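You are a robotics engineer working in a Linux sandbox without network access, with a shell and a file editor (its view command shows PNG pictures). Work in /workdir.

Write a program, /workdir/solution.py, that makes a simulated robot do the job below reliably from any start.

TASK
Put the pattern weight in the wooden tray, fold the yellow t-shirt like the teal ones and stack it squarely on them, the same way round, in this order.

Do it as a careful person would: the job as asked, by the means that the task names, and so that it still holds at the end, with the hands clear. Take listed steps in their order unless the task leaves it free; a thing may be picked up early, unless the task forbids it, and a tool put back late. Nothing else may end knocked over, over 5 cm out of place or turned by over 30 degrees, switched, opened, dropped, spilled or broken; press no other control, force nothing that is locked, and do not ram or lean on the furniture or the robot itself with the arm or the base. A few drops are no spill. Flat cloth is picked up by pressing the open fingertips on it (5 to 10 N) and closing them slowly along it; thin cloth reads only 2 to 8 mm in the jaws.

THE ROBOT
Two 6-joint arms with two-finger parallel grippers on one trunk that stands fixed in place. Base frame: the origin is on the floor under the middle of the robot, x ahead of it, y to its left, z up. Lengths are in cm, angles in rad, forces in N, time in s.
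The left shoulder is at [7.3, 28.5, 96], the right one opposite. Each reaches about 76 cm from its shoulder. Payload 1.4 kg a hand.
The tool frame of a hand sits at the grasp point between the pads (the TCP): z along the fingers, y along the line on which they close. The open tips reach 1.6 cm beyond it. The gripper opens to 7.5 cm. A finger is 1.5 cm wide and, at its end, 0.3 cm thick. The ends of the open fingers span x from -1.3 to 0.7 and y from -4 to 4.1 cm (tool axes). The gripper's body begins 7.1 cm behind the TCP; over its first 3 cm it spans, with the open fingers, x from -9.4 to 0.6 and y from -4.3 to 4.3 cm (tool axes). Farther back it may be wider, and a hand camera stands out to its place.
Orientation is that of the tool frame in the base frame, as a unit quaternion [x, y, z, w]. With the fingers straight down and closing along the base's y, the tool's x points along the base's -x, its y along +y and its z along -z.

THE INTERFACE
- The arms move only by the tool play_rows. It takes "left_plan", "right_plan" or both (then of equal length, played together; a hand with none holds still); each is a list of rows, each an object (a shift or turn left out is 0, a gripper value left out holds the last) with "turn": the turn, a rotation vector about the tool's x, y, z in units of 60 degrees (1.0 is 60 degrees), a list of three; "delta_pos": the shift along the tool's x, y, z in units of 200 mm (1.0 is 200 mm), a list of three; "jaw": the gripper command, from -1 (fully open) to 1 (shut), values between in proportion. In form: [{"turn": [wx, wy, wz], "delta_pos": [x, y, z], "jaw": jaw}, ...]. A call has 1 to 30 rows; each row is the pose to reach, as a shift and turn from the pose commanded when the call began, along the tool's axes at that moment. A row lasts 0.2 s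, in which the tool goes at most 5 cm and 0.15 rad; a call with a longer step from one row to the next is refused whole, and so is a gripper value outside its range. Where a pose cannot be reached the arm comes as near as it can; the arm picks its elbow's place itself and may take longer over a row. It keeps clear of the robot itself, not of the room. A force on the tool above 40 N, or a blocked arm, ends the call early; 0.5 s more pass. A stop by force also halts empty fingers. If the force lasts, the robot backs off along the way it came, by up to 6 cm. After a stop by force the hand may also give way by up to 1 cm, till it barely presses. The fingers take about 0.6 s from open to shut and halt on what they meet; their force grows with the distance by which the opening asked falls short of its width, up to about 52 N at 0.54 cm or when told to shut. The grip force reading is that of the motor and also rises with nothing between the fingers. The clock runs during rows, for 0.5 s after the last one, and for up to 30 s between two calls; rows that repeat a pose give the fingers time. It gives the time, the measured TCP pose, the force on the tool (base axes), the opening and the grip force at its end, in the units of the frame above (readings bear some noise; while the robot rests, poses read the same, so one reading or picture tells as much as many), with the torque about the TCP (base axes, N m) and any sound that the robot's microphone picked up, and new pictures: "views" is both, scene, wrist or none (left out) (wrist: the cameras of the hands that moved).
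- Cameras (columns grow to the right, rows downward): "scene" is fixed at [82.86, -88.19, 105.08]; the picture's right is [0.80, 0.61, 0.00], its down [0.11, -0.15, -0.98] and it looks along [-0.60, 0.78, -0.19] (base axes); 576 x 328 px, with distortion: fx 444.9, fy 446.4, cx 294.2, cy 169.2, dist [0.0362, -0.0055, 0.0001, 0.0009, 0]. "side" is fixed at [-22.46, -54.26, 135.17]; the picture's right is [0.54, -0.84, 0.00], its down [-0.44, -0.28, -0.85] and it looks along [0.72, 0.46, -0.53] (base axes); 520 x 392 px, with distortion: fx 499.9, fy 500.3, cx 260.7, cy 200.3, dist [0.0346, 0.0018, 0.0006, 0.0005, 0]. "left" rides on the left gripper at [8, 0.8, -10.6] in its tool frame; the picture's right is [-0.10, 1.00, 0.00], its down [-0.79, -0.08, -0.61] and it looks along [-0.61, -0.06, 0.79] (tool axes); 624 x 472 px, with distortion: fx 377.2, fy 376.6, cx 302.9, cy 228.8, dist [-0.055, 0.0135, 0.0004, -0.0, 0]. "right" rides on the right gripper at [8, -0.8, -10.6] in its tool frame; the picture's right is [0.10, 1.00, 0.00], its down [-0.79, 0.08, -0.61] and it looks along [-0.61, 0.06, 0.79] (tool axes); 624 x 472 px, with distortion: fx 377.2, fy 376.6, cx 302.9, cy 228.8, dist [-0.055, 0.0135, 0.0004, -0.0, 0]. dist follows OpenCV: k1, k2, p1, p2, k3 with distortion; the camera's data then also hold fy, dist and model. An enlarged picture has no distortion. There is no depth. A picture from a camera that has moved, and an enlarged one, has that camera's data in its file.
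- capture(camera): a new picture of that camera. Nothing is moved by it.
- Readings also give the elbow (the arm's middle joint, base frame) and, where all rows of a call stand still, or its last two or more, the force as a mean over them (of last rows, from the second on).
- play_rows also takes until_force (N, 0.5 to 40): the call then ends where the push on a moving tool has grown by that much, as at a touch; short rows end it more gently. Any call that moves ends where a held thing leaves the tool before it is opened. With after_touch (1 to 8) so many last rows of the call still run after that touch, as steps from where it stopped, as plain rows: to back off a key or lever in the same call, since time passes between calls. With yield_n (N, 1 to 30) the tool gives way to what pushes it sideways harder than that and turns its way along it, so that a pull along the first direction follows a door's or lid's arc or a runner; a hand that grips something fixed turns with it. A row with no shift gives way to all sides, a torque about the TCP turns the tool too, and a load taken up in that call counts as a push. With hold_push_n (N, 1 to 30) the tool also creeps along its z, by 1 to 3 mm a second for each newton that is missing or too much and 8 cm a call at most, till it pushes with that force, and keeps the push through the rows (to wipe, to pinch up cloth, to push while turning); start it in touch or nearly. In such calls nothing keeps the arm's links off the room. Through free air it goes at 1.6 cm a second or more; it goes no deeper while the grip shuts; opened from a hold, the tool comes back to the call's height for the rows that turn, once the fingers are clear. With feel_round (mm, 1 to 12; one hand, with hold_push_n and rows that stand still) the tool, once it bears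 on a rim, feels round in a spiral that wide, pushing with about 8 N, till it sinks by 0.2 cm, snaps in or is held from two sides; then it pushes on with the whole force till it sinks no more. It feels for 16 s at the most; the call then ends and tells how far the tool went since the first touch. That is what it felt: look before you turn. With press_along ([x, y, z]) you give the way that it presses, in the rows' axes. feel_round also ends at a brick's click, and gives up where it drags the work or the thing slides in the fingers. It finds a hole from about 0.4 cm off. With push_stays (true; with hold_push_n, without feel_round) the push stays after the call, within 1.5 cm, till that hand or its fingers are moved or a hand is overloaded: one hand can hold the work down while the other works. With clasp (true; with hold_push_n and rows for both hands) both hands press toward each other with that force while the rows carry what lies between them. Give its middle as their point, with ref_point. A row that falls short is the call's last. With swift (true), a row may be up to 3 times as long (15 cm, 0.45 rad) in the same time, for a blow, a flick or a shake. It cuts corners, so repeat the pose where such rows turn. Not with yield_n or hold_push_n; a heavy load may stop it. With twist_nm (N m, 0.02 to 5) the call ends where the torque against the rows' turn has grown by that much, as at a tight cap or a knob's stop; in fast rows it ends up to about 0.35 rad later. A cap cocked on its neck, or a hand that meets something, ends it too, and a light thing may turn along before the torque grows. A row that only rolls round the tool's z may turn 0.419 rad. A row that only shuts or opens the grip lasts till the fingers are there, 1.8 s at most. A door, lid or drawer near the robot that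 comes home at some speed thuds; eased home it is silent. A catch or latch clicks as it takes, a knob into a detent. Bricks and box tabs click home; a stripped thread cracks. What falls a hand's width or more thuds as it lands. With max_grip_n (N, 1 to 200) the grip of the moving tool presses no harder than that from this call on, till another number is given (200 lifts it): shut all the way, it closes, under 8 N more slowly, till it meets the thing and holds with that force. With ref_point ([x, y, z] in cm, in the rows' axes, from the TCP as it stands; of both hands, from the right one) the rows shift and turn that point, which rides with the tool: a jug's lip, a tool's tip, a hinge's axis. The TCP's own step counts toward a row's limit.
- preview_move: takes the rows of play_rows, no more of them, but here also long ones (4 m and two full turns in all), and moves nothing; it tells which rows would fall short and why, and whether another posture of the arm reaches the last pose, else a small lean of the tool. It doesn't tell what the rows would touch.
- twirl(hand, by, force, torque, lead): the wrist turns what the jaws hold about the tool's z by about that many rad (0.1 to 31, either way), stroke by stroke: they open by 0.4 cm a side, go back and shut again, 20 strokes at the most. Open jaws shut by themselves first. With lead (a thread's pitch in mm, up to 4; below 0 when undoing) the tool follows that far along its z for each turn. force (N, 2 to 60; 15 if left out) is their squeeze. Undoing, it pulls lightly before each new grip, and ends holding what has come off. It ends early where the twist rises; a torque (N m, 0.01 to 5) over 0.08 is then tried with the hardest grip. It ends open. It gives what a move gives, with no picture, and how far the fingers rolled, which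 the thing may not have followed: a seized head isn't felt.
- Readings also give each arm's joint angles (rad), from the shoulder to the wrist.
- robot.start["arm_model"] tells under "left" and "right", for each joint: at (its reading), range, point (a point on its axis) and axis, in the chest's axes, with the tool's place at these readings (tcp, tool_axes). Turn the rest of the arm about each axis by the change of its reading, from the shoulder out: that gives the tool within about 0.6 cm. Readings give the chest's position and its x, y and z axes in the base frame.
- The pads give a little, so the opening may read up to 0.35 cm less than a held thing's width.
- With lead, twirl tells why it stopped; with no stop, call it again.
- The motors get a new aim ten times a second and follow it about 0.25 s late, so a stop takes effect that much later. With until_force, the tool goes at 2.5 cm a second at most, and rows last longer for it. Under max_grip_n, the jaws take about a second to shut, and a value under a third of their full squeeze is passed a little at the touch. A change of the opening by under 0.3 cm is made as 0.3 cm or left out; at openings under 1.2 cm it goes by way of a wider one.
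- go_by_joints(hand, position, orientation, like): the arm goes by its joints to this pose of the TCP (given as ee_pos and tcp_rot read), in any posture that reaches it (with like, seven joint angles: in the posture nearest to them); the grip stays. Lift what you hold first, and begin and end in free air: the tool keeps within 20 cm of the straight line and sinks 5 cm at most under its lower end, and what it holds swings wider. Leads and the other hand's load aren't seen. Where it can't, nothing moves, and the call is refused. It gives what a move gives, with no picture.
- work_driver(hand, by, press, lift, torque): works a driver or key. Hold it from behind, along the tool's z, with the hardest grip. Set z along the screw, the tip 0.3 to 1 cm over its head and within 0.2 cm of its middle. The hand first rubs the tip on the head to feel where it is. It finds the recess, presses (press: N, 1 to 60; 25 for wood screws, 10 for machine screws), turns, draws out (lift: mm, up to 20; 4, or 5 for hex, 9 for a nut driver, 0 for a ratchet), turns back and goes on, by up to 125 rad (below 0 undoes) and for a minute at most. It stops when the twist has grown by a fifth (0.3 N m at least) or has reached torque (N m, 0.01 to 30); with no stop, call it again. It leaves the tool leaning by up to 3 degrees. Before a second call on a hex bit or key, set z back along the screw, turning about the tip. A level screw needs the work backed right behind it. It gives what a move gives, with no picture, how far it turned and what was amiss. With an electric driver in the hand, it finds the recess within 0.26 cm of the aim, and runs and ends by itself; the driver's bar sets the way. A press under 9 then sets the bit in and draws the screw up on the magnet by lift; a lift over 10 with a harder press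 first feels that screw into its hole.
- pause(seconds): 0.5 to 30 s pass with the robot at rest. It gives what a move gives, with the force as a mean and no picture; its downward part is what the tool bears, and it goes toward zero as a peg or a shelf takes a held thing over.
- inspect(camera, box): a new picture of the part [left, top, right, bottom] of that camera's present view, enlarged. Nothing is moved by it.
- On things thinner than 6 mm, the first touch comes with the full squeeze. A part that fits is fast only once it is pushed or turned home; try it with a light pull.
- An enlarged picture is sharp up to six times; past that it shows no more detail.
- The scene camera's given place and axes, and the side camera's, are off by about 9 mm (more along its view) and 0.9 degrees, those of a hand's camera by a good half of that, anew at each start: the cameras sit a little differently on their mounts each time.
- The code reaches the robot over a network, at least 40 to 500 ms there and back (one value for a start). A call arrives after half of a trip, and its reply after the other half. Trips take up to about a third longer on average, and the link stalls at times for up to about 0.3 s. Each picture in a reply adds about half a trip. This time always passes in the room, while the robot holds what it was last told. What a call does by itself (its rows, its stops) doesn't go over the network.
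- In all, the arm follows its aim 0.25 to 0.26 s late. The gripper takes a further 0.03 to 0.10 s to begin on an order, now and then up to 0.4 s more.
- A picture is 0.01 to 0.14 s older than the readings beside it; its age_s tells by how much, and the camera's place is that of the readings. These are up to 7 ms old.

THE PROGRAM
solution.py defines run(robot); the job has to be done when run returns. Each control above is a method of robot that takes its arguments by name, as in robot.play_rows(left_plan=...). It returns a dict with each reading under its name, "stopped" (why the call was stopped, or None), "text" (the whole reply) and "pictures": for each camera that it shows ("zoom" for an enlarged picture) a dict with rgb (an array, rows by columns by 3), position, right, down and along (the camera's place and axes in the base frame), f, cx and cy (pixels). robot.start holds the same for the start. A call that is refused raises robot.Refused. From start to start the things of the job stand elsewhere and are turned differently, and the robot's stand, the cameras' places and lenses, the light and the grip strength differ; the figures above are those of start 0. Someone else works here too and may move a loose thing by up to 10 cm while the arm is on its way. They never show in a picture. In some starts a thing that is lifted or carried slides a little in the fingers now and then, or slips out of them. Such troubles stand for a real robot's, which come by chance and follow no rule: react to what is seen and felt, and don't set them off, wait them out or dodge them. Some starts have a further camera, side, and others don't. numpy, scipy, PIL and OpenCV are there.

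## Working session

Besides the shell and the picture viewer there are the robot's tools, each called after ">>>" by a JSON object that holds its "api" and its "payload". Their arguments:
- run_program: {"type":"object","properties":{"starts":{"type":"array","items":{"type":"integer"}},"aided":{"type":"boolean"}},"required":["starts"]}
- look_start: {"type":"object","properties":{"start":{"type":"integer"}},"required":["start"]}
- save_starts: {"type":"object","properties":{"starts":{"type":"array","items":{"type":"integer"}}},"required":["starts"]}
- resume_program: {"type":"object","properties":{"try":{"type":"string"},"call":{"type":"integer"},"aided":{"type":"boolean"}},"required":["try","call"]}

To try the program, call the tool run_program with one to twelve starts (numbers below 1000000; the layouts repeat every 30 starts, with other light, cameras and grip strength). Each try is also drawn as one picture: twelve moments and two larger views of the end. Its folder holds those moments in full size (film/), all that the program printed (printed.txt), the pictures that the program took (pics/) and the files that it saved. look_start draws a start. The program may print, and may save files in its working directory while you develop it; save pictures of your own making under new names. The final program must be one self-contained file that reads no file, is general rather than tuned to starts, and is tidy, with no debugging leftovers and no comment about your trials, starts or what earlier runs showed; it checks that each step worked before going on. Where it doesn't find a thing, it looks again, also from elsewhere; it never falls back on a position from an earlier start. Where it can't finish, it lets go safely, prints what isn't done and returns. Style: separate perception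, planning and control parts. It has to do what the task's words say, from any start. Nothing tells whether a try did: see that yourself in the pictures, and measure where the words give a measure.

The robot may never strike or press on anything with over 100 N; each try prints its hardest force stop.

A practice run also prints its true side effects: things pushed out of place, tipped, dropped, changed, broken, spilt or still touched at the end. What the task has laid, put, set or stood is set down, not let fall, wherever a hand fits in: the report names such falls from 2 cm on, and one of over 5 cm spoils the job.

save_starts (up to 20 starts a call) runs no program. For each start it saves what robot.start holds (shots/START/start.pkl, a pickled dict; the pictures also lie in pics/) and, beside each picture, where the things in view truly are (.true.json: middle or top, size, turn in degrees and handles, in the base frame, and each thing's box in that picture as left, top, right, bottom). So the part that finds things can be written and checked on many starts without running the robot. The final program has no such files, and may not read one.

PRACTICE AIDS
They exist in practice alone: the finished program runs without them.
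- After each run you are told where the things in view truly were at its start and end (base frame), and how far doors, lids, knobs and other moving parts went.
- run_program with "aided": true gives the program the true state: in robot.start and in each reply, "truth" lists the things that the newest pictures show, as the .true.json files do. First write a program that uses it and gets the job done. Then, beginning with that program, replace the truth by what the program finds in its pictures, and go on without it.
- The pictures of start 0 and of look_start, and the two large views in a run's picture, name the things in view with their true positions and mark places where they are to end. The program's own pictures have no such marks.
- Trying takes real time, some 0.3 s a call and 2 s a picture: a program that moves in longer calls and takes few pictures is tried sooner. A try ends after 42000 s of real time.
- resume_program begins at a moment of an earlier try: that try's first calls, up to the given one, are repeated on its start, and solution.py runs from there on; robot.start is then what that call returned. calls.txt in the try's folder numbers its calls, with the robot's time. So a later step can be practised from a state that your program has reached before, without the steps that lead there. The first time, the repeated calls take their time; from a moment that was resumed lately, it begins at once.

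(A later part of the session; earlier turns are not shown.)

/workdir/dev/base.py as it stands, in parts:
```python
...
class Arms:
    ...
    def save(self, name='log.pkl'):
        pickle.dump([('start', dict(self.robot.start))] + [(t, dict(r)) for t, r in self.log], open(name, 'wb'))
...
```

>>> {"api": "resume_program", "payload": {"try": "046_start199", "call": 166, "aided": true}}

```text
start 199: the program ran to its end; ended at 556 s after 56 calls; force stops 0; side effects: none; picture: runs/047_start199/film.png
truly, at the start (base frame, cm): pattern weight middle [58.1, -25.7, 75.8], turned 80.0 degrees; wooden tray top [40.0, 22.5, 74.5], turned 90.0 degrees; yellow t-shirt middle [45.9, -5.0, 76.4], its own corners (two of the hem, then the upper outer ends) [[44.5, -2.5, 74.2], [41.1, 2.6, 74.3], [43.4, 3.1, 74.4], [50.5, -10.4, 74.1]], the middle of its top edge [48.6, 6.7, 74.2], 26% lying open; wooden tray middle [40.0, 22.5, 75.1], turned -90.0 degrees; folded teal t-shirt middle [49.5, -50.1, 77.0], turned -85.0 degrees; folded teal t-shirt middle [50.1, -49.5, 75.0], turned -88.0 degrees
truly, at the end (base frame, cm): pattern weight middle [39.7, 22.4, 76.3], turned 160.0 degrees; wooden tray top [40.0, 22.5, 74.5], turned 90.0 degrees; yellow t-shirt middle [44.4, -3.5, 74.8], its own corners (two of the hem, then the upper outer ends) [[62.0, 9.5, 74.2], [62.7, -15.6, 75.2], [37.4, -2.9, 75.5], [34.0, 4.9, 76.6]], the middle of its top edge [27.1, -3.2, 74.2], 60% lying open; folded teal t-shirt middle [49.5, -50.1, 77.0], turned -85.0 degrees; folded teal t-shirt middle [50.1, -49.5, 75.0], turned -88.0 degrees; wooden tray middle [40.0, 22.5, 75.1], turned -90.0 degrees
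real 1178
```

```bash
cd /workdir; ls runs/047_start199 | head -50; cat runs/047_start199/printed.txt | tail -40; cat dev/y9.py; wc -l dev/src/*
```

```text
calls.txt
ch01_body.pkl
ch01_body.png
ch02_body.pkl
ch02_body.png
film
film.png
log.txt
mk01_17.json
mk01_8.json
pics
printed.txt
sn01_midsc.png
sn02_midsi.png
sn03_latesc.png
sn04_latesi.png
sn05_endsc.png
sn06_endsi.png
sn07_opensc.png
sn08_opensi.png
sn09_up3sc.png
sn10_up3si.png
sn11_up10sc.png
sn12_up10si.png
sn13_midsc.png
sn14_midsi.png
sn15_latesc.png
sn16_latesi.png
sn17_endsc.png
sn18_endsi.png
sn19_opensc.png
sn20_opensi.png
sn21_up3sc.png
sn22_up3si.png
sn23_up10sc.png
sn24_up10si.png
solution.py
real 1178
def snap2(tag, c, half=13):
    robot = DEV.bench.arms.robot
    for cam in ('scene', 'side'):
        cams = DEV.__dict__.get('cams') or {}
        if cam not in cams: cams[cam] = robot.capture(camera=cam)['pictures'][cam]; DEV.cams = cams
        DEV.cam = cams[cam]; DEV.ns = getattr(DEV, 'ns', 0); snap(tag + cam[:2], c, half, cam)
def turn(self, lie, side, stretch, least_arc):
    place = self.bench.grip_place(lie.frame.world(lie.extent(side, *stretch) * (1, side)), 0.7, 2.6)
    along, across = lie.frame.local(place) * (1, side); c = lie.frame.world((27, side * 5))
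    poses = single_pinch(self.reach, place, bearing(lie.across))
    goals = dict.fromkeys(poses, lie.frame.world((along + 0.5, side * min(2 * self.FOLD_LINE - across, 3.0))))
    poses = self.hands.pinch(poses, 2.6, goals, drawn=1.0)
    st = carry_over(poses, goals, arc_profile(max(0.76 * (across - self.FOLD_LINE), least_arc)), 0.8, 0.6)
    self.arms.glide(st[:4], 14); snap2('mid', c)
    self.arms.glide(st[4:6], 14); snap2('late', c)
    self.arms.glide(st[6:], 14, settle=1); snap2('end', c)
    self.arms.jaws(list(poses), 1.6); snap2('open', c)
    self.arms.shift(list(poses), 3 * UP, 30); snap2('up3', c)
    self.arms.shift(list(poses), 7 * UP, 30); snap2('up10', c)
def body(robot):
    b = restore(robot); b.keep_clear(True); S = SpreadStep(b); lie = Lie.fitted(b.see_cloth(S.middle, 26, 5), S.site.angle + math.pi); F = FoldStep(b)
    for side in (1, -1): turn(F, lie, side, (22, 31), 7.5)
    b.see_cloth(lie.frame.world((20, 0)), 21, 3, 1.0)
    21 dev/src/a_head.py
   181 dev/src/b_kin.py
   169 dev/src/c_calib.py
   301 dev/src/d_map.py
   208 dev/src/e_shirt.py
   310 dev/src/f_plan.py
   184 dev/src/f_push.py
   121 dev/src/f_shirt.py
   198 dev/src/g_ctrl.py
    92 dev/src/g_hands.py
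   258 dev/src/h_job.py
   127 dev/src/i_spread.py
    68 dev/src/j_fold.py
   150 dev/src/k_stack.py
    64 dev/src/z_run.py
  2452 total
```

```bash
cd /workdir/dev; cat src/j_fold.py
```

```text
class FoldStep:
    """Folds the spread shirt: both sides in, then the collar's half over onto the hem's."""
    FOLD_LINE, WIDEST, SWEEP_TO, SWEEP_DIP, SWEEP_HEIGHT = 8.8, 8.3, 5.2, -0.2, 0.4
    GRIP_APART, COLLAR_TO, COLLAR_ASIDE = 12.6, 1.0, 0.4

    def __init__(self, bench):
        self.bench, self.arms, self.reach, self.hands = bench, bench.arms, bench.reach, ClothHands(bench.arms)

    def run(self, lie):
        for side in (1, -1):
            self.turn_in(lie, side, (22, 31), 7.5)
        self.roll_collar(self.tuck_in(lie))
        return Packet(self.bench.see_cloth(lie.frame.world((8, 0)), 13, 3, 1.5), wrap(lie.frame.angle - math.pi))

    def turn_in(self, lie, side, stretch, least_arc):
        """Take what reaches out farthest on a stretch of one side by its very tip, and lay it across the back."""
        place = self.bench.grip_place(lie.frame.world(lie.extent(side, *stretch) * (1, side)), 0.7, 2.6)
        along, across = lie.frame.local(place) * (1, side)
        poses = single_pinch(self.reach, place, bearing(lie.across))
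        goals = dict.fromkeys(poses, lie.frame.world((along + 0.5, side * min(2 * self.FOLD_LINE - across, 3.0))))
        poses = self.hands.pinch(poses, 2.6, goals, drawn=1.0)
        self.arms.glide(carry_over(poses, goals, arc_profile(max(0.76 * (across - self.FOLD_LINE), least_arc)), 0.8, 0.6), 14, settle=1)
        self.hands.release(list(poses), 1.6)

    def tuck_in(self, lie):
        """Turn or roll in what still stands out at the sides; gives how the strip lies then."""
        flaps = [(side, *flap) for flap in (((-2, 7), 12.2), ((21, 34), 10.3)) for side in (1, -1)]
        sweeps = [(4.0, 8.55), (4.0, 8.55), (11.0, 8.9), (18.0, 9.15), (27.0, 9.2)]
        while True:
            strip = Lie(self.bench.see_cloth(lie.frame.world((20, 0)), 21, 3, 1.0), lie.frame).centred()
            jutting = [(side, stretch, most) for side, stretch, most in flaps if strip.extent(side, *stretch)[1] > most]
            widths = {along: {hand: strip.extent(-SIDE[hand], along - 4, along + 3)[1] for hand in HANDS} for along, _ in sweeps}
            wide = [(along, most) for along, most in sweeps if max(widths[along].values()) > most]
            if jutting:
                flaps.remove(jutting[0])
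                self.turn_in(strip, *jutting[0][:2], 4.5)
            elif wide:
                sweeps.remove(wide[0])
                self.sweep(strip, wide[0][0], widths[wide[0][0]])
            else:
                return strip

    def sweep(self, strip, along, widths):
        """Stroke inward from both sides with shut fingertips; where a side is narrow enough, they only back it."""
        def at(across, height):
            return {hand: Pose(at_height(strip.frame.world((along, -SIDE[hand] * across[hand])), height),
                               bearing(-strip.along), 0.35, SIDE[hand] * 0.2) for hand in HANDS}

        starts = {hand: width + 1.8 for hand, width in widths.items()}
        ends = {hand: self.SWEEP_TO if width > self.WIDEST - 0.3 else width for hand, width in widths.items()}
        self.arms.go(at(starts, 7), 0.0, settle=1)
        self.arms.glide([at(starts, self.SWEEP_DIP)], 10, settle=1)
        self.arms.glide([at(ends, self.SWEEP_HEIGHT)], 6, settle=1)
        self.arms.shift(HANDS, 8 * UP)

    def roll_collar(self, strip):
        """Take the strip by both corners at the collar and roll that half over."""
        places = {hand: self.bench.grip_place(strip.frame.world((36.0, -SIDE[hand] * self.GRIP_APART / 2)), 1.8, 2.6) for hand in HANDS}
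        poses = edge_pinches(self.reach, places, bearing(-strip.along), 0.55)
        poses = self.hands.pinch(poses, 3.5, {hand: place - strip.along for hand, place in places.items()})
        slid = np.mean([-self.arms.lag(hand)[:2] @ strip.across for hand in HANDS])
        aside = strip.middle_line(2, 16) + slid + self.COLLAR_ASIDE
        corners = {hand: strip.frame.local(pose.tip[:2]) for hand, pose in poses.items()}
        goals = {hand: strip.frame.world((self.COLLAR_TO + 0.7 * (34.8 - x), y + aside)) for hand, (x, y) in corners.items()}
        self.arms.glide(carry_over(poses, goals, roll_profile(6.5), 3.0), 14, settle=1)
        self.hands.release(HANDS, 2.5)
```

```bash
cd /workdir; python3 -c "
from PIL import Image, ImageDraw
import glob
for k,(cam,name) in enumerate((('sc','m'),('si','m2'))):
    fs=sorted(glob.glob('runs/047_start199/sn*%s.png'%cam))
    ims=[Image.open(f).convert('RGB') for f in fs]
    w=440;h=int(w*ims[0].height/ims[0].width)
    M=Image.new('RGB',(w*3,h*4))
    for i,im in enumerate(ims):
        im=im.resize((w,h)); ImageDraw.Draw(im).text((4,4),fs[i].split('/')[-1],fill=(255,0,0)); M.paste(im,((i%3)*w,(i//3)*h))
    M.save('tmp/%s.png'%name); print(M.size)
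"
```

```text
(1320, 996)
(1320, 1324)
```

View /workdir/tmp/m.png

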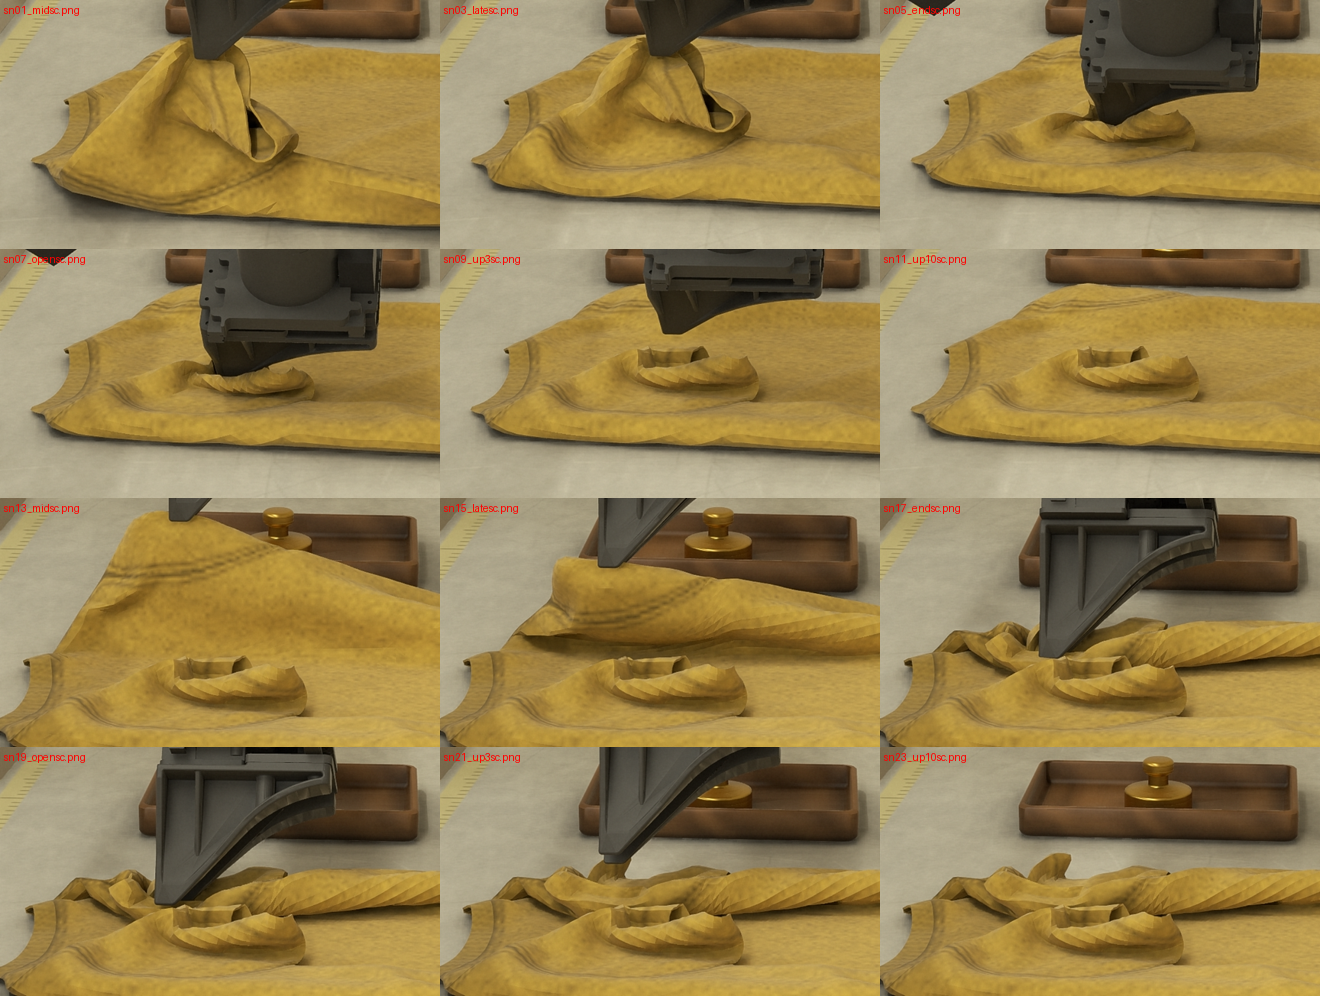

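View /workdir/tmp/m2.png

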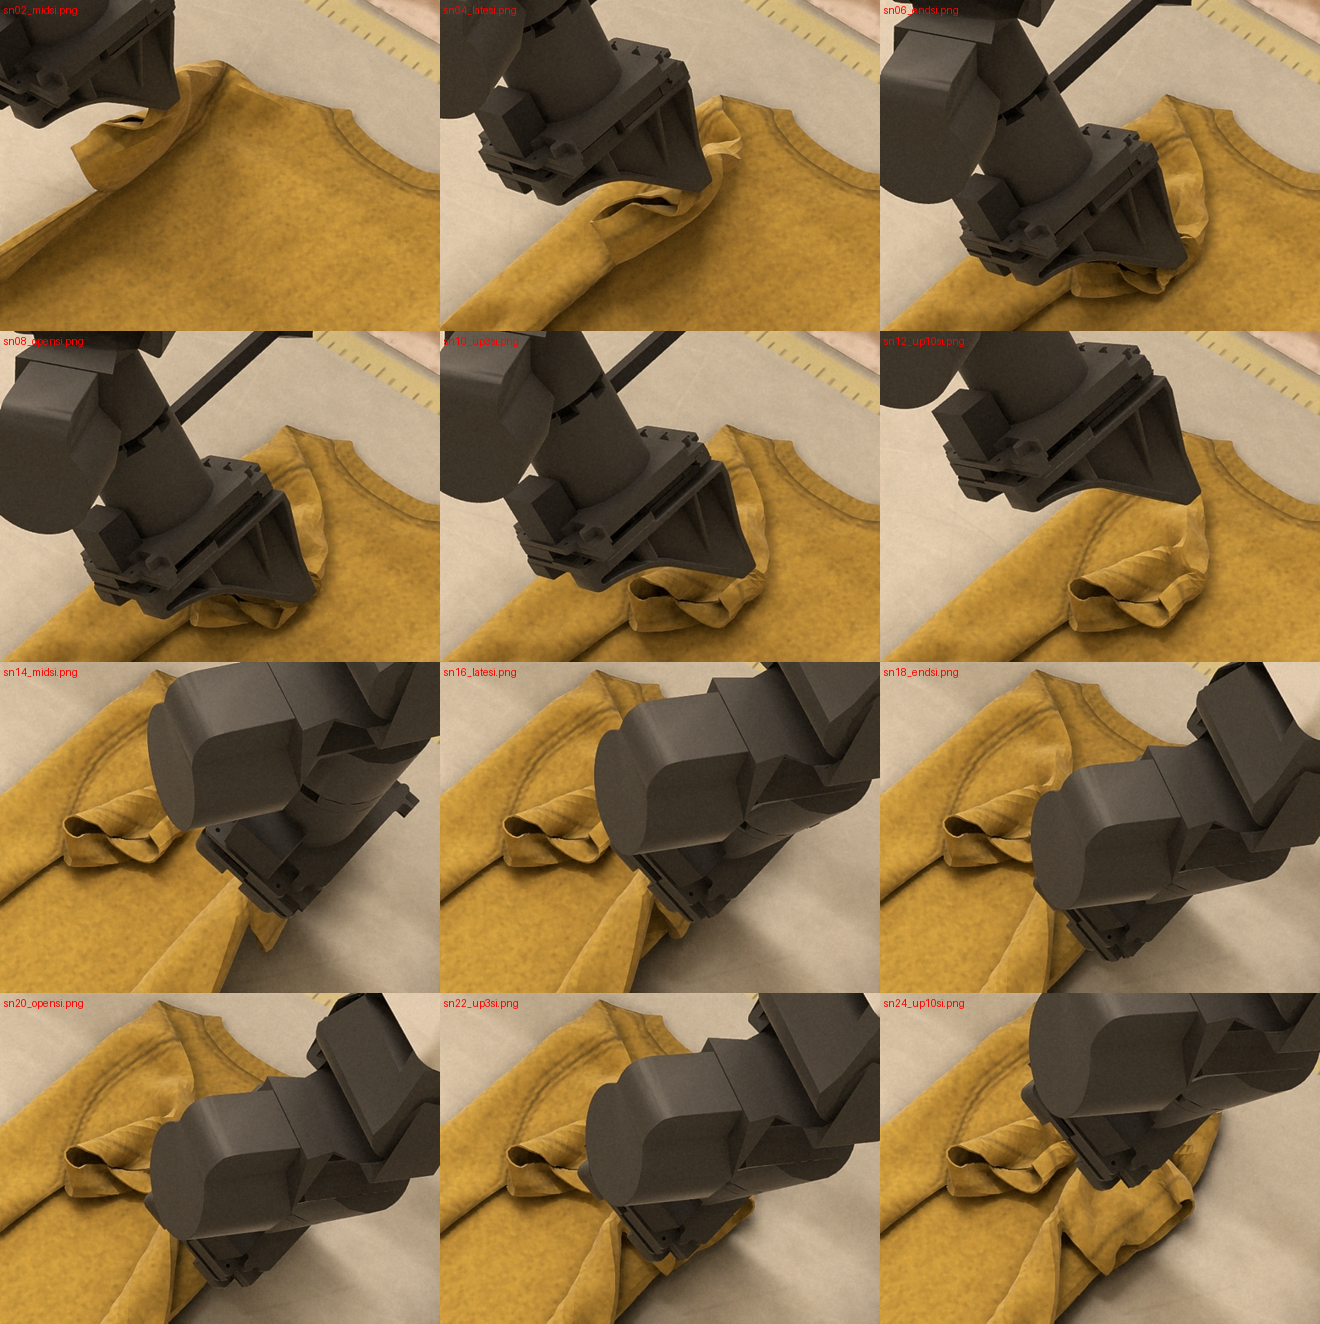

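```bash
cd /workdir; cat runs/047_start199/mk01_*.json; echo; cat runs/047_start199/log.txt | head -60; python3 -c "
from PIL import Image
a=Image.open('runs/047_start199/ch01_body.png').convert('RGB');b=Image.open('runs/047_start199/ch02_body.png').convert('RGB');print(a.size,b.size)
h=640
a=a.resize((int(a.width*h/a.height),h));b=b.resize((int(b.width*h/b.height),h))
M=Image.new('RGB',(a.width+b.width,h));M.paste(a,(0,0));M.paste(b,(a.width,0));M.save('tmp/m.png')"; cat dev/src/g_hands.py
```

```text
[[34.960056452351466, 11.086134001340666]][[37.25231923767534, -22.395137350312325]]
1 t469 +2.4 R928 body/restore/anchor |l [36.7 -7.6 34.8] e[0.1 0.  0. ] F[-1  2 -2] w7.48 |r [ 22.8 -38.4  24.6] e[0. 0. 0.] F[2 0 2] w7.50 g12 
2 t470 +1.0 R929 body/restore/anchor |l [36.7 -7.6 34.8] e[0.1 0.  0. ] F[ 1  1 -1] w7.48 |r [ 22.8 -38.4  24.6] e[-0. -0. -0.] F[1 0 1] w7.50 g12 
SITE [25. -3.] 0 table [18.2  0.2] 0 [(array([39.2, 23. ]), 181, array([18.9, 11.9])), (array([ 49.7, -49. ]), 5, array([18.1, 17.8]))]
3 t472 +2.6 R931 chart/photograph/travel |l [36.6 -7.5 35.4] e[ 0.  -0.  -0.5] F[ 0 -3  0] w7.48 
4 t478 +5.2 R934 chart/photograph/travel |l [42.4  8.6 33.1] e[-0.2 -0.  -0.4] F[-2 -1 -3] w7.48 
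5 t480 +2.2 R935 chart/photograph/travel |l [45.1  8.2 44.4] e[-0.3 -0.   0.6] F[-3  0 -3] w7.48 
6 t483 +3.4 R937 photograph/rest/travel |l [23.8 30.  24.2] e[-0.4 -0.1  0.2] F[ 1 -1  2] w7.48 
7 t487 +3.8 R939 chart/photograph/travel |r [46.8 -8.  40.4] e[ 0.5 -0.1 -0.7] F[-5 -4 -5] w7.50 
8 t490 +2.6 R941 chart/photograph/travel |r [33.1  3.8 33.2] e[ 0.1  0.2 -0.8] F[0 1 1] w7.50 
CHART ch01_body call 8
LOOK (0.9, 2.7) -786 area 1026
PINCH {'r': (array([ 37.3, -22.4]), array([-1,  0,  0]))}
9 t494 +4.0 R943 pinch/go/travel |r [ 37.  -22.3   6.7] e[-0.3  0.1 -0.3] F[1 0 1] w2.64 
10 t496 +2.8 R949 pinch/pinch/follow |r [ 37.  -22.2  -0.5] e[-0.3  0.2  0.4] F[0 0 6] w2.64 
11 t499 +2.3 R962 pinch/pinch/follow |r [ 37.1 -21.4  -0.6] e[-0.2 -0.   0.6] F[-3 -2  5] w0.34 
12 t501 +2.2 R975 turn/glide/follow |r [ 37.3 -11.9   8.3] e[ 0.1 -0.3 -0. ] F[-1 -1 -2] w0.34 
13 t504 +3.6 R992 turn/glide/follow |r [36.9 -5.2  5.8] e[-0.3 -0.6 -0.5] F[ 0 -1  2] w0.34 
14 t507 +2.8 R1008 turn/glide/follow |r [37.1 -2.3  0.5] e[ 0.  -0.7 -0.3] F[0 0 2] w0.34 
15 t514 +6.8 R1051 body/turn/jaws |r [37.1 -2.1  0.4] e[ 0.  -0.5 -0.4] F[1 0 2] w1.62 
16 t516 +2.3 R1066 shift/glide/follow |r [37.7 -1.8  3.9] e[ 0.6 -0.2  0.1] F[-1  0 -1] w1.63 
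17 t519 +2.3 R1072 shift/glide/follow |r [37.7 -1.7 11. ] e[ 0.6 -0.1  0.2] F[ 0 -1 -3] w1.63 
PINCH {'l': (array([35. , 11.1]), array([-1,  0,  0]))}
18 t522 +3.5 R1074 pinch/rest/travel |r [ 23.1 -38.3  24.6] e[0.2 0.1 0.2] F[1 0 2] w7.48 
19 t524 +2.3 R1076 pinch/go/travel |l [34.4 11.5  6.8] e[-0.5  0.4 -0.2] F[-3  3  1] w2.60 
20 t527 +2.8 R1085 pinch/pinch/follow |l [35.  11.2 -0.2] e[0.  0.1 0.8] F[0 1 7] w2.60 
21 t530 +2.3 R1101 pinch/pinch/follow |l [34.9 10.4 -0.3] e[0.  0.3 0.9] F[-2  4  8] w0.18 
22 t532 +2.1 R1114 turn/glide/follow |l [34.5  5.5  7.5] e[-0.1  0.6 -0.4] F[ 5 -2 -1] w0.18 
23 t534 +2.5 R1126 turn/glide/follow |l [34.   2.   5.6] e[-0.3  0.7 -0.4] F[1 1 1] w0.18 
24 t537 +2.6 R1140 turn/glide/follow |l [34.1  0.2  0.6] e[-0.1  0.3 -0.2] F[1 1 2] w0.18 
25 t539 +2.6 R1156 body/turn/jaws |l [34.1 -0.   0.7] e[-0.1  0.1 -0.1] F[-1  1  3] w1.57 
26 t542 +2.3 R1167 shift/glide/follow |l [34.6 -0.3  3.9] e[ 0.4 -0.1  0.1] F[ 0  0 -3] w1.58 
27 t544 +2.4 R1170 shift/glide/follow |l [34.5 -0.3 10.9] e[ 0.2 -0.1  0.1] F[-1  0 -2] w1.58 
28 t548 +4.0 R1173 chart/photograph/travel |l [38.3  2.8 33.2] e[-0.1  0.1 -0.3] F[ 0  0 -2] w7.50 
29 t553 +5.2 R1176 chart/photograph/travel |l [47.1 -1.7 29.8] e[0.1 0.  0. ] F[-4  6 -4] w7.50 
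30 t556 +2.6 R1178 chart/photograph/travel |l [34.2 -1.5 33.2] e[-0.2  0.3 -0.4] F[ 1 -4  2] w7.50 
CHART ch02_body call 30
LOOK (0.6, 3.7) -430 area 662
(384, 384) (324, 324)


class ClothHands:
    """Pinches, stretches and releases cloth."""
    DEPTH, LEAST_FORCE, MOST_FORCE = 1.0, 4.5, 10.0
    LEAST_HELD, WELL_HELD, MOST_HELD = 0.06, 0.16, 2.5

    def __init__(self, arms):
        self.arms = arms

    def holding(self):
        return [hand for hand in HANDS if self.LEAST_HELD < self.arms.opening(hand) < self.MOST_HELD]

    def pinch(self, poses, opening, toward, rise=7.0, drawn=0.0):
        """Take the cloth at these poses, and give those in which it is held.

        A hand that misses tries again, wider open and a little toward a place; drawn moves the hands that way as they shut.
        """
        arms, poses, empty = self.arms, dict(poses), list(poses)
        arms.rest([hand for hand in HANDS if hand not in poses])
        arms.go(shifted(poses, rise * UP), opening, settle=1)
        inward = {hand: np.append(unit(toward[hand] - pose.tip[:2]), 0) for hand, pose in poses.items()}
        depths = {hand: self.DEPTH * min(reach_distance(hand, pose.tip) / 34, 1) for hand, pose in poses.items()}
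        shares = [0.2, 0.4, 0.6, 0.8, 1, 1, 1] if drawn else [0.5, 1, 1, 1]

        def at(height, pressing=0.0, shut=0.0):
            return {hand: pose.moved(shut * drawn * inward[hand] + (height - pressing * depths[hand]) * UP if hand in empty
                                     else drawn * inward[hand]) for hand, pose in poses.items()}

        for tried in range(5):
            descent = [at(height) for height in (0.75 * rise, 0.3 * rise + 1.6, 2.6, 1.6, 0.9, 0.4)]
            arms.follow(descent + [at(0.0, share) for share in (0.1, 0.55, 1, 1)], stiffness=Reach.LEVEL)
            arms.note_touch(empty)
            depths = {hand: depths[hand] + self.lacking_depth(hand, tried) for hand in empty}
            arms.follow([at(0.0, 1.2 - 0.2 * (i % 2), share) for i, share in enumerate(shares)],
                        [opening * (1 - share) for share in shares[:shares.index(1) + 1]], Reach.LEVEL, jaws=empty)
            empty = [hand for hand in empty if hand not in self.holding() or (tried < 2 and arms.opening(hand) < self.WELL_HELD)]
            if not empty:
                return at(0.0)
            opening += 0.5
            arms.follow([at(height, 0.0, 1.0) for height in (0.0, 0.0, 0.0, 1.5, 0.5 * rise, rise)], [opening], Reach.LEVEL, jaws=empty)
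            poses.update({hand: poses[hand].moved(0.5 * inward[hand]) for hand in empty})
        raise Blocked('a hand has not caught the cloth')

    def lacking_depth(self, hand, misses):
        """How much deeper a hand that bears on the cloth is to be sent, so that it presses neither too lightly nor too hard."""
        force, give = max(self.arms.bearing_force(hand), 1.0), max(-self.arms.lag(hand)[2], 0.5)
        return min(give * (np.clip(force, self.LEAST_FORCE + misses, self.MOST_FORCE) / force - 1), 0.6)

    def carry(self, stations, speed, **options):
        self.arms.glide(stations, speed, **options)
        if set(stations[0]) - set(self.holding()):
            raise Blocked('the cloth has left a hand')

    def release(self, hands, opening, rise=10.0):
        self.arms.jaws(hands, opening)
        self.arms.shift(hands, rise * UP, 30)

    def stretch(self, span, frame, along, height):
        """Draw the hands apart until the cloth between them is taut, and keep that width."""
        for _ in range(8):
            measured = length(self.arms.tip('left') - self.arms.tip('right'))
            if span.width - measured > 1.2:
                break
            span.width += 3.5
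            self.carry([span.at(frame, along, height)], 20)
        span.width = measured + 0.3

    def gather(self, place, base, middle, spot):
        """Lift the cloth with one hand, at a place that lies so high, and lower it onto a spot."""
        hand = nearest_hand(place)
        poses = shifted(single_pinch(self.arms.reach, place, outward(hand, place) + math.pi / 2), base * UP)
        poses = self.pinch(poses, 4.0, dict.fromkeys(poses, middle), 10.0)
        self.carry([shifted(poses, 12 * UP)], 20)
        self.lower(*poses, spot, 30.0)
        self.release(list(poses), 4.0)

    def lower(self, hand, spot, height):
        self.arms.go({hand: Pose(at_height(spot, height), outward(hand, spot), 0.3)})
        self.arms.glide([{hand: Pose(at_height(spot, 5), outward(hand, spot))}])

    def put_down(self, spot):
        """After a mishap: lower what is still held, onto this spot if it hangs, and let go."""
        arms = self.arms
        hanging = [hand for hand in self.holding() if arms.tip(hand)[2] > TABLE_Z + 8]
        if hanging:
            hand = min(hanging, key=lambda hand: reach_distance(hand, spot))
            with contextlib.suppress(Blocked):
                arms.let_go([other_hand(hand)])
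                arms.rest([other_hand(hand)])
                self.lower(hand, spot, min(arms.tip(hand)[2] - TABLE_Z, 30.0))
        arms.let_go()
```

View /workdir/tmp/m.png

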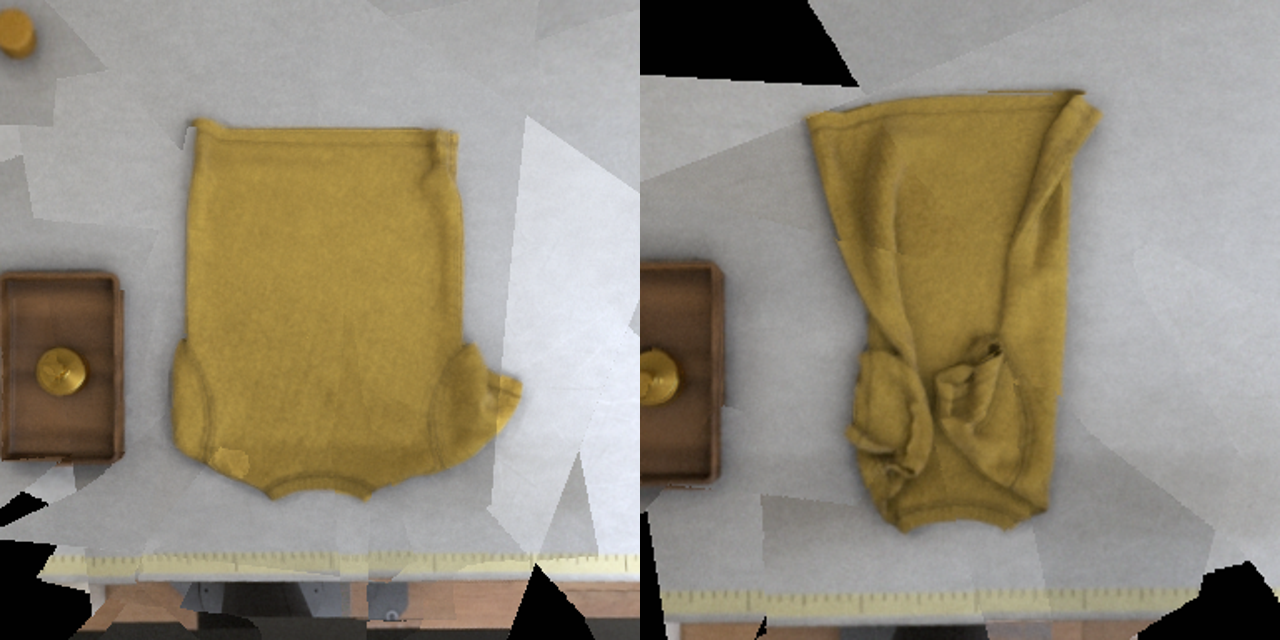

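```bash
cd /workdir/dev; cp -r src src_v11; cat src/k_stack.py src/z_run.py
```

```text
class PileMover:
    """Slides the teal pile over the table: out of the way, to where both hands reach it, and back to its place."""
    PRESS_INSET, DRAW_LAG, STRETCH_RISE = 5.0, 2.0, 0.35

    def __init__(self, bench):
        self.bench, self.arms, self.pusher = bench, bench.arms, Pusher(bench.reach)
        self.loaded, self.home, self.raised = False, None, dict.fromkeys(HANDS, 0.0)

    def look(self, guess, count=2, hands=HANDS):
        find, height = functools.partial(find_teal, loaded=self.loaded), PILE_HEIGHT + (1.5 if self.loaded else -1)
        self.bench.pile = square_up(self.bench.see('the teal pile', find, guess.origin, 13, count, height, hands).outline, guess.angle)

    def find_home(self):
        """Look which way round the pile lies; where it is first seen, or where someone else has put it, is its place."""
        bench, last_seen = self.bench, self.bench.pile.frame.origin
        patch = bench.see('the teal pile', find_teal, last_seen, 15, 3, PILE_HEIGHT - 1)
        bench.pile = turned_to_collar(patch.chart.views, patch.outline, PILE_HEIGHT, (self.home or bench.table).angle)
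        if self.home is None or length(bench.pile.frame.origin - last_seen) > 3:
            self.home = bench.pile.frame

    def clear(self, area):
        """Slide the pile out of this box, if it stands in it."""
        if pile_gap(state_of(self.bench.pile.frame), area) < -1.0:
            self.find_home()
            self.slide(miss_of_room(area), [fit_box(self.bench.cloth.outline)])

    def fetch(self, packet):
        """Bring the pile to where the shirt in this box can be laid on it."""
        self.find_home()
        self.slide(miss_of_reach(packet.frame.angle), [Box(packet.frame, packet.size + 3)])
        self.look(self.bench.pile.frame, 3)

    def put_back(self):
        self.slide(miss_of(self.home, 0.8, 0.1), [])

    def is_home(self):
        frame = self.bench.pile.frame
        return self.home is None or (length(frame.origin - self.home.origin) < 4.5 and abs(wrap(frame.angle - self.home.angle)) < 0.45)

    def slide(self, miss, obstacles):
        """Move the pile, looking after each stroke, until it misses its goal by little."""
        bench = self.bench
        bench.keep_clear(False)
        crowding = crowding_of(bench.table, self.home, [bench.tray, *obstacles])
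        for _ in range(18):
            frame = bench.pile.frame
            strokes = self.pusher.plan(frame, miss, crowding, not self.loaded) if miss(state_of(frame)) > 0.6 else []
            if not strokes:
                return
            stroke, expected = strokes[0], self.pusher.outcome(frame, strokes[0])
            try:
                if stroke.on_top:
                    self.draw(stroke.hand, frame.origin, expected.origin - frame.origin)
                else:
                    self.push(stroke.hand, self.pusher.rows(frame, stroke))
            except Blocked:
                self.arms.let_go()
            self.look(expected, 2, [stroke.hand])

    def draw(self, hand, middle, way):
        arms, away = self.arms, outward(hand, middle)
        place, lag = middle - self.PRESS_INSET * heading(away), self.DRAW_LAG * unit(way)

        def at(shift, height):
            return {hand: Pose(at_height(place + shift, height), away, 0.3)}

        arms.rest([other_hand(hand)])
        arms.go(at(0, 12), 6.5, settle=1)
        arms.glide([at(0, PILE_HEIGHT + 1.5)], 12)
        arms.glide([at(0, 0)], 4, settle=1)
        arms.glide([at(way + lag, 0), at(way + lag / 2, 2), at(way, PILE_HEIGHT + 1)], 8)
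        arms.shift([hand], 7 * UP)

    def push(self, hand, rows):
        """Play a stroke just above the table, bit by bit so as to keep that height; if the tips catch, the next one is higher."""
        arms, back = self.arms, rows[-3][hand].tip - rows[-1][hand].tip
        trim = self.STRETCH_RISE * min(unit(back[:2]) @ heading(outward(hand, rows[0][hand].tip)), 0)
        rows = [shifted(poses, (arms.felt_table(hand) + self.raised[hand]) * UP) for poses in rows]
        arms.rest([other_hand(hand)])
        arms.go(shifted(rows[0], 10 * UP), 0.0, settle=1)
        arms.glide([shifted(rows[0], -trim * UP)], 14)
        for bit in np.split(rows[1:], range(2, len(rows) - 2, 3)):
            arms.follow([shifted(poses, trim * UP) for poses in bit])
            if arms.bearing_force(hand) > 10:
                back, self.raised[hand] = -arms.lag(hand) + UP, self.raised[hand] + 0.4
                break
            trim = np.clip(0.3 * trim + 0.7 * arms.lag(hand)[2], -0.7, 0.4)
        arms.glide([shifted(arms.poses([hand]), back + height * UP) for height in (0, 10)], 15)


class StackStep:
    """Has the pile slid within reach of both hands, lays the folded shirt on it and has it slid back."""
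    GRIP_APART, GRIP_INSET, SPRING = 12.6, 1.3, 0.6
    RISE, DESCENT = ((0, 3), (0, 10), (2, 18), (3, 24.5)), ((21, 24.5), (20, 20), (13, 14.5), (6, 12))

    def __init__(self, bench, mover):
        self.bench, self.reach, self.hands, self.mover = bench, bench.reach, ClothHands(bench.arms), mover

    def run(self, packet, allowed):
        """Gives how badly the shirt has come to lie; if worse than allowed, it is taken off the pile again."""
        bench, frame = self.bench, packet.box.frame
        self.mover.fetch(packet.box)
        bench.keep_clear(True)
        try:
            self.lay_on(Packet(bench.see_cloth(frame.origin, 13, 3, 1.5), frame.angle).box)
        except Blocked:
            self.hands.put_down(frame.origin)
        self.mover.loaded = self.flaw() < allowed
        if not self.mover.loaded:
            self.take_off(frame.origin)
        self.mover.put_back()
        return self.flaw() if self.mover.loaded else math.inf

    def flaw(self):
        pile = self.bench.pile.frame
        packet = Packet(self.bench.see_cloth(pile.origin, 13, 3, PILE_HEIGHT + 1.5), pile.angle)
        return max(*packet.flaws(), packet.collar_flaw(), packet.misfit(pile))

    def take_off(self, spot):
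        """Lift the shirt off the pile and onto this spot."""
        bench = self.bench
        for _ in range(4):
            if bench.pile.distance(bench.cloth.outline).min() > 0 and bench.pile.distance(bench.cloth.middle) > 0:
                return
            place = bench.cloth.inner_point(bench.pile.frame.origin, 2.5)
            try:
                self.hands.gather(place, PILE_HEIGHT * (bench.pile.distance(place) < 2.0), bench.cloth.middle, spot)
            except Blocked:
                self.hands.put_down(spot)
            bench.see_cloth(spot, 20, 3)

    def lay_on(self, packet):
        """Lift the folded shirt by its fold, carry it beyond the pile and lower it there while drawing it over the top."""
        bench, frame, pile = self.bench, packet.frame, self.bench.pile.frame
        places = {hand: bench.grip_place(frame.world((-packet.size[0] / 2, SIDE[hand] * self.GRIP_APART / 2)), self.GRIP_INSET, 3.0)
                  for hand in HANDS}
        inward = {hand: place + heading(frame.angle) for hand, place in places.items()}
        poses = self.hands.pinch(edge_pinches(self.reach, places, frame.angle, 0.38), 4.0, inward, 9.0)

        def over(base, along, height):
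            return {hand: Pose(at_height(base.world(frame.local(pose.tip[:2]) + (along, 0)), height),
                               pose.yaw + wrap(base.angle - frame.angle), pose.tilt, pose.lean) for hand, pose in poses.items()}

        halfway = over(between(frame, pile, 0.5), *np.mean([self.RISE[-1], self.DESCENT[0]], axis=0))
        self.hands.carry([over(frame, *station) for station in self.RISE] + [halfway, over(pile, *self.DESCENT[0])], 13, settle=2)
        descent = [*self.DESCENT[1:], (self.SPRING + 1.5, PILE_HEIGHT + 4), (self.SPRING, PILE_HEIGHT + 0.8)]
        self.hands.carry([over(pile, *station) for station in descent], 10, settle=1)
        self.hands.release(HANDS, 2.5)


class Job:
    """Takes the steps in their order, and knows which are still to do."""
    TASKS = {'weight': 'putting the pattern weight in the tray', 'shirt': 'folding the yellow t-shirt neatly and stacking it',
             'pile': 'putting the teal pile back in its place'}
    ALLOWED_FLAWS = (0.9, 0.9, 0.9, 1.0, 1.0, 1.0, 1.15, 3.0)

    def __init__(self, robot):
        self.bench, self.mover, self.to_do = Bench(robot), None, {'weight', 'shirt'}

    def run(self):
        self.bench.survey()
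        weight = WeightStep(self.bench)
        weight.run()
        self.to_do.remove('weight')
        self.fold_and_stack()
        self.to_do.add('weight')
        if not weight.is_done():
            weight.run()
        self.to_do.remove('weight')

    def fold_and_stack(self):
        """Fold the shirt anew until it lies neatly on the pile, letting a little more pass each time."""
        self.mover = PileMover(self.bench)
        for allowed in self.ALLOWED_FLAWS:
            packet = self.fold()
            if packet is None or packet.flaw_when_carried() > allowed:
                continue
            flaw = StackStep(self.bench, self.mover).run(packet, allowed)
            if flaw < 1.2:
                self.to_do.remove('shirt')
            if flaw < math.inf:
                return

    def fold(self):
        bench, spread = self.bench, SpreadStep(self.bench)
        self.mover.clear(spread.area)
        bench.keep_clear(True)
        try:
            return FoldStep(bench).run(spread.run())
        except Blocked:
            ClothHands(bench.arms).put_down(bench.cloth.middle)
            return None

    def left_undone(self):
        away = {'pile'} if self.mover and not self.mover.is_home() else set()
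        return [words for task, words in self.TASKS.items() if task in self.to_do | away]

    def withdraw(self):
        arms = self.bench.arms
        arms.let_go()
        arms.rest()


def run(robot):
    job = Job(robot)
    for part in (job.run, job.withdraw):
        try:
            part()
        except (Unfinished, Blocked, robot.Refused) as trouble:
            print(f'Stopped: {trouble}.')
    left = job.left_undone()
    print(f'Not done: {"; ".join(left)}.' if left else 'Done.')
```

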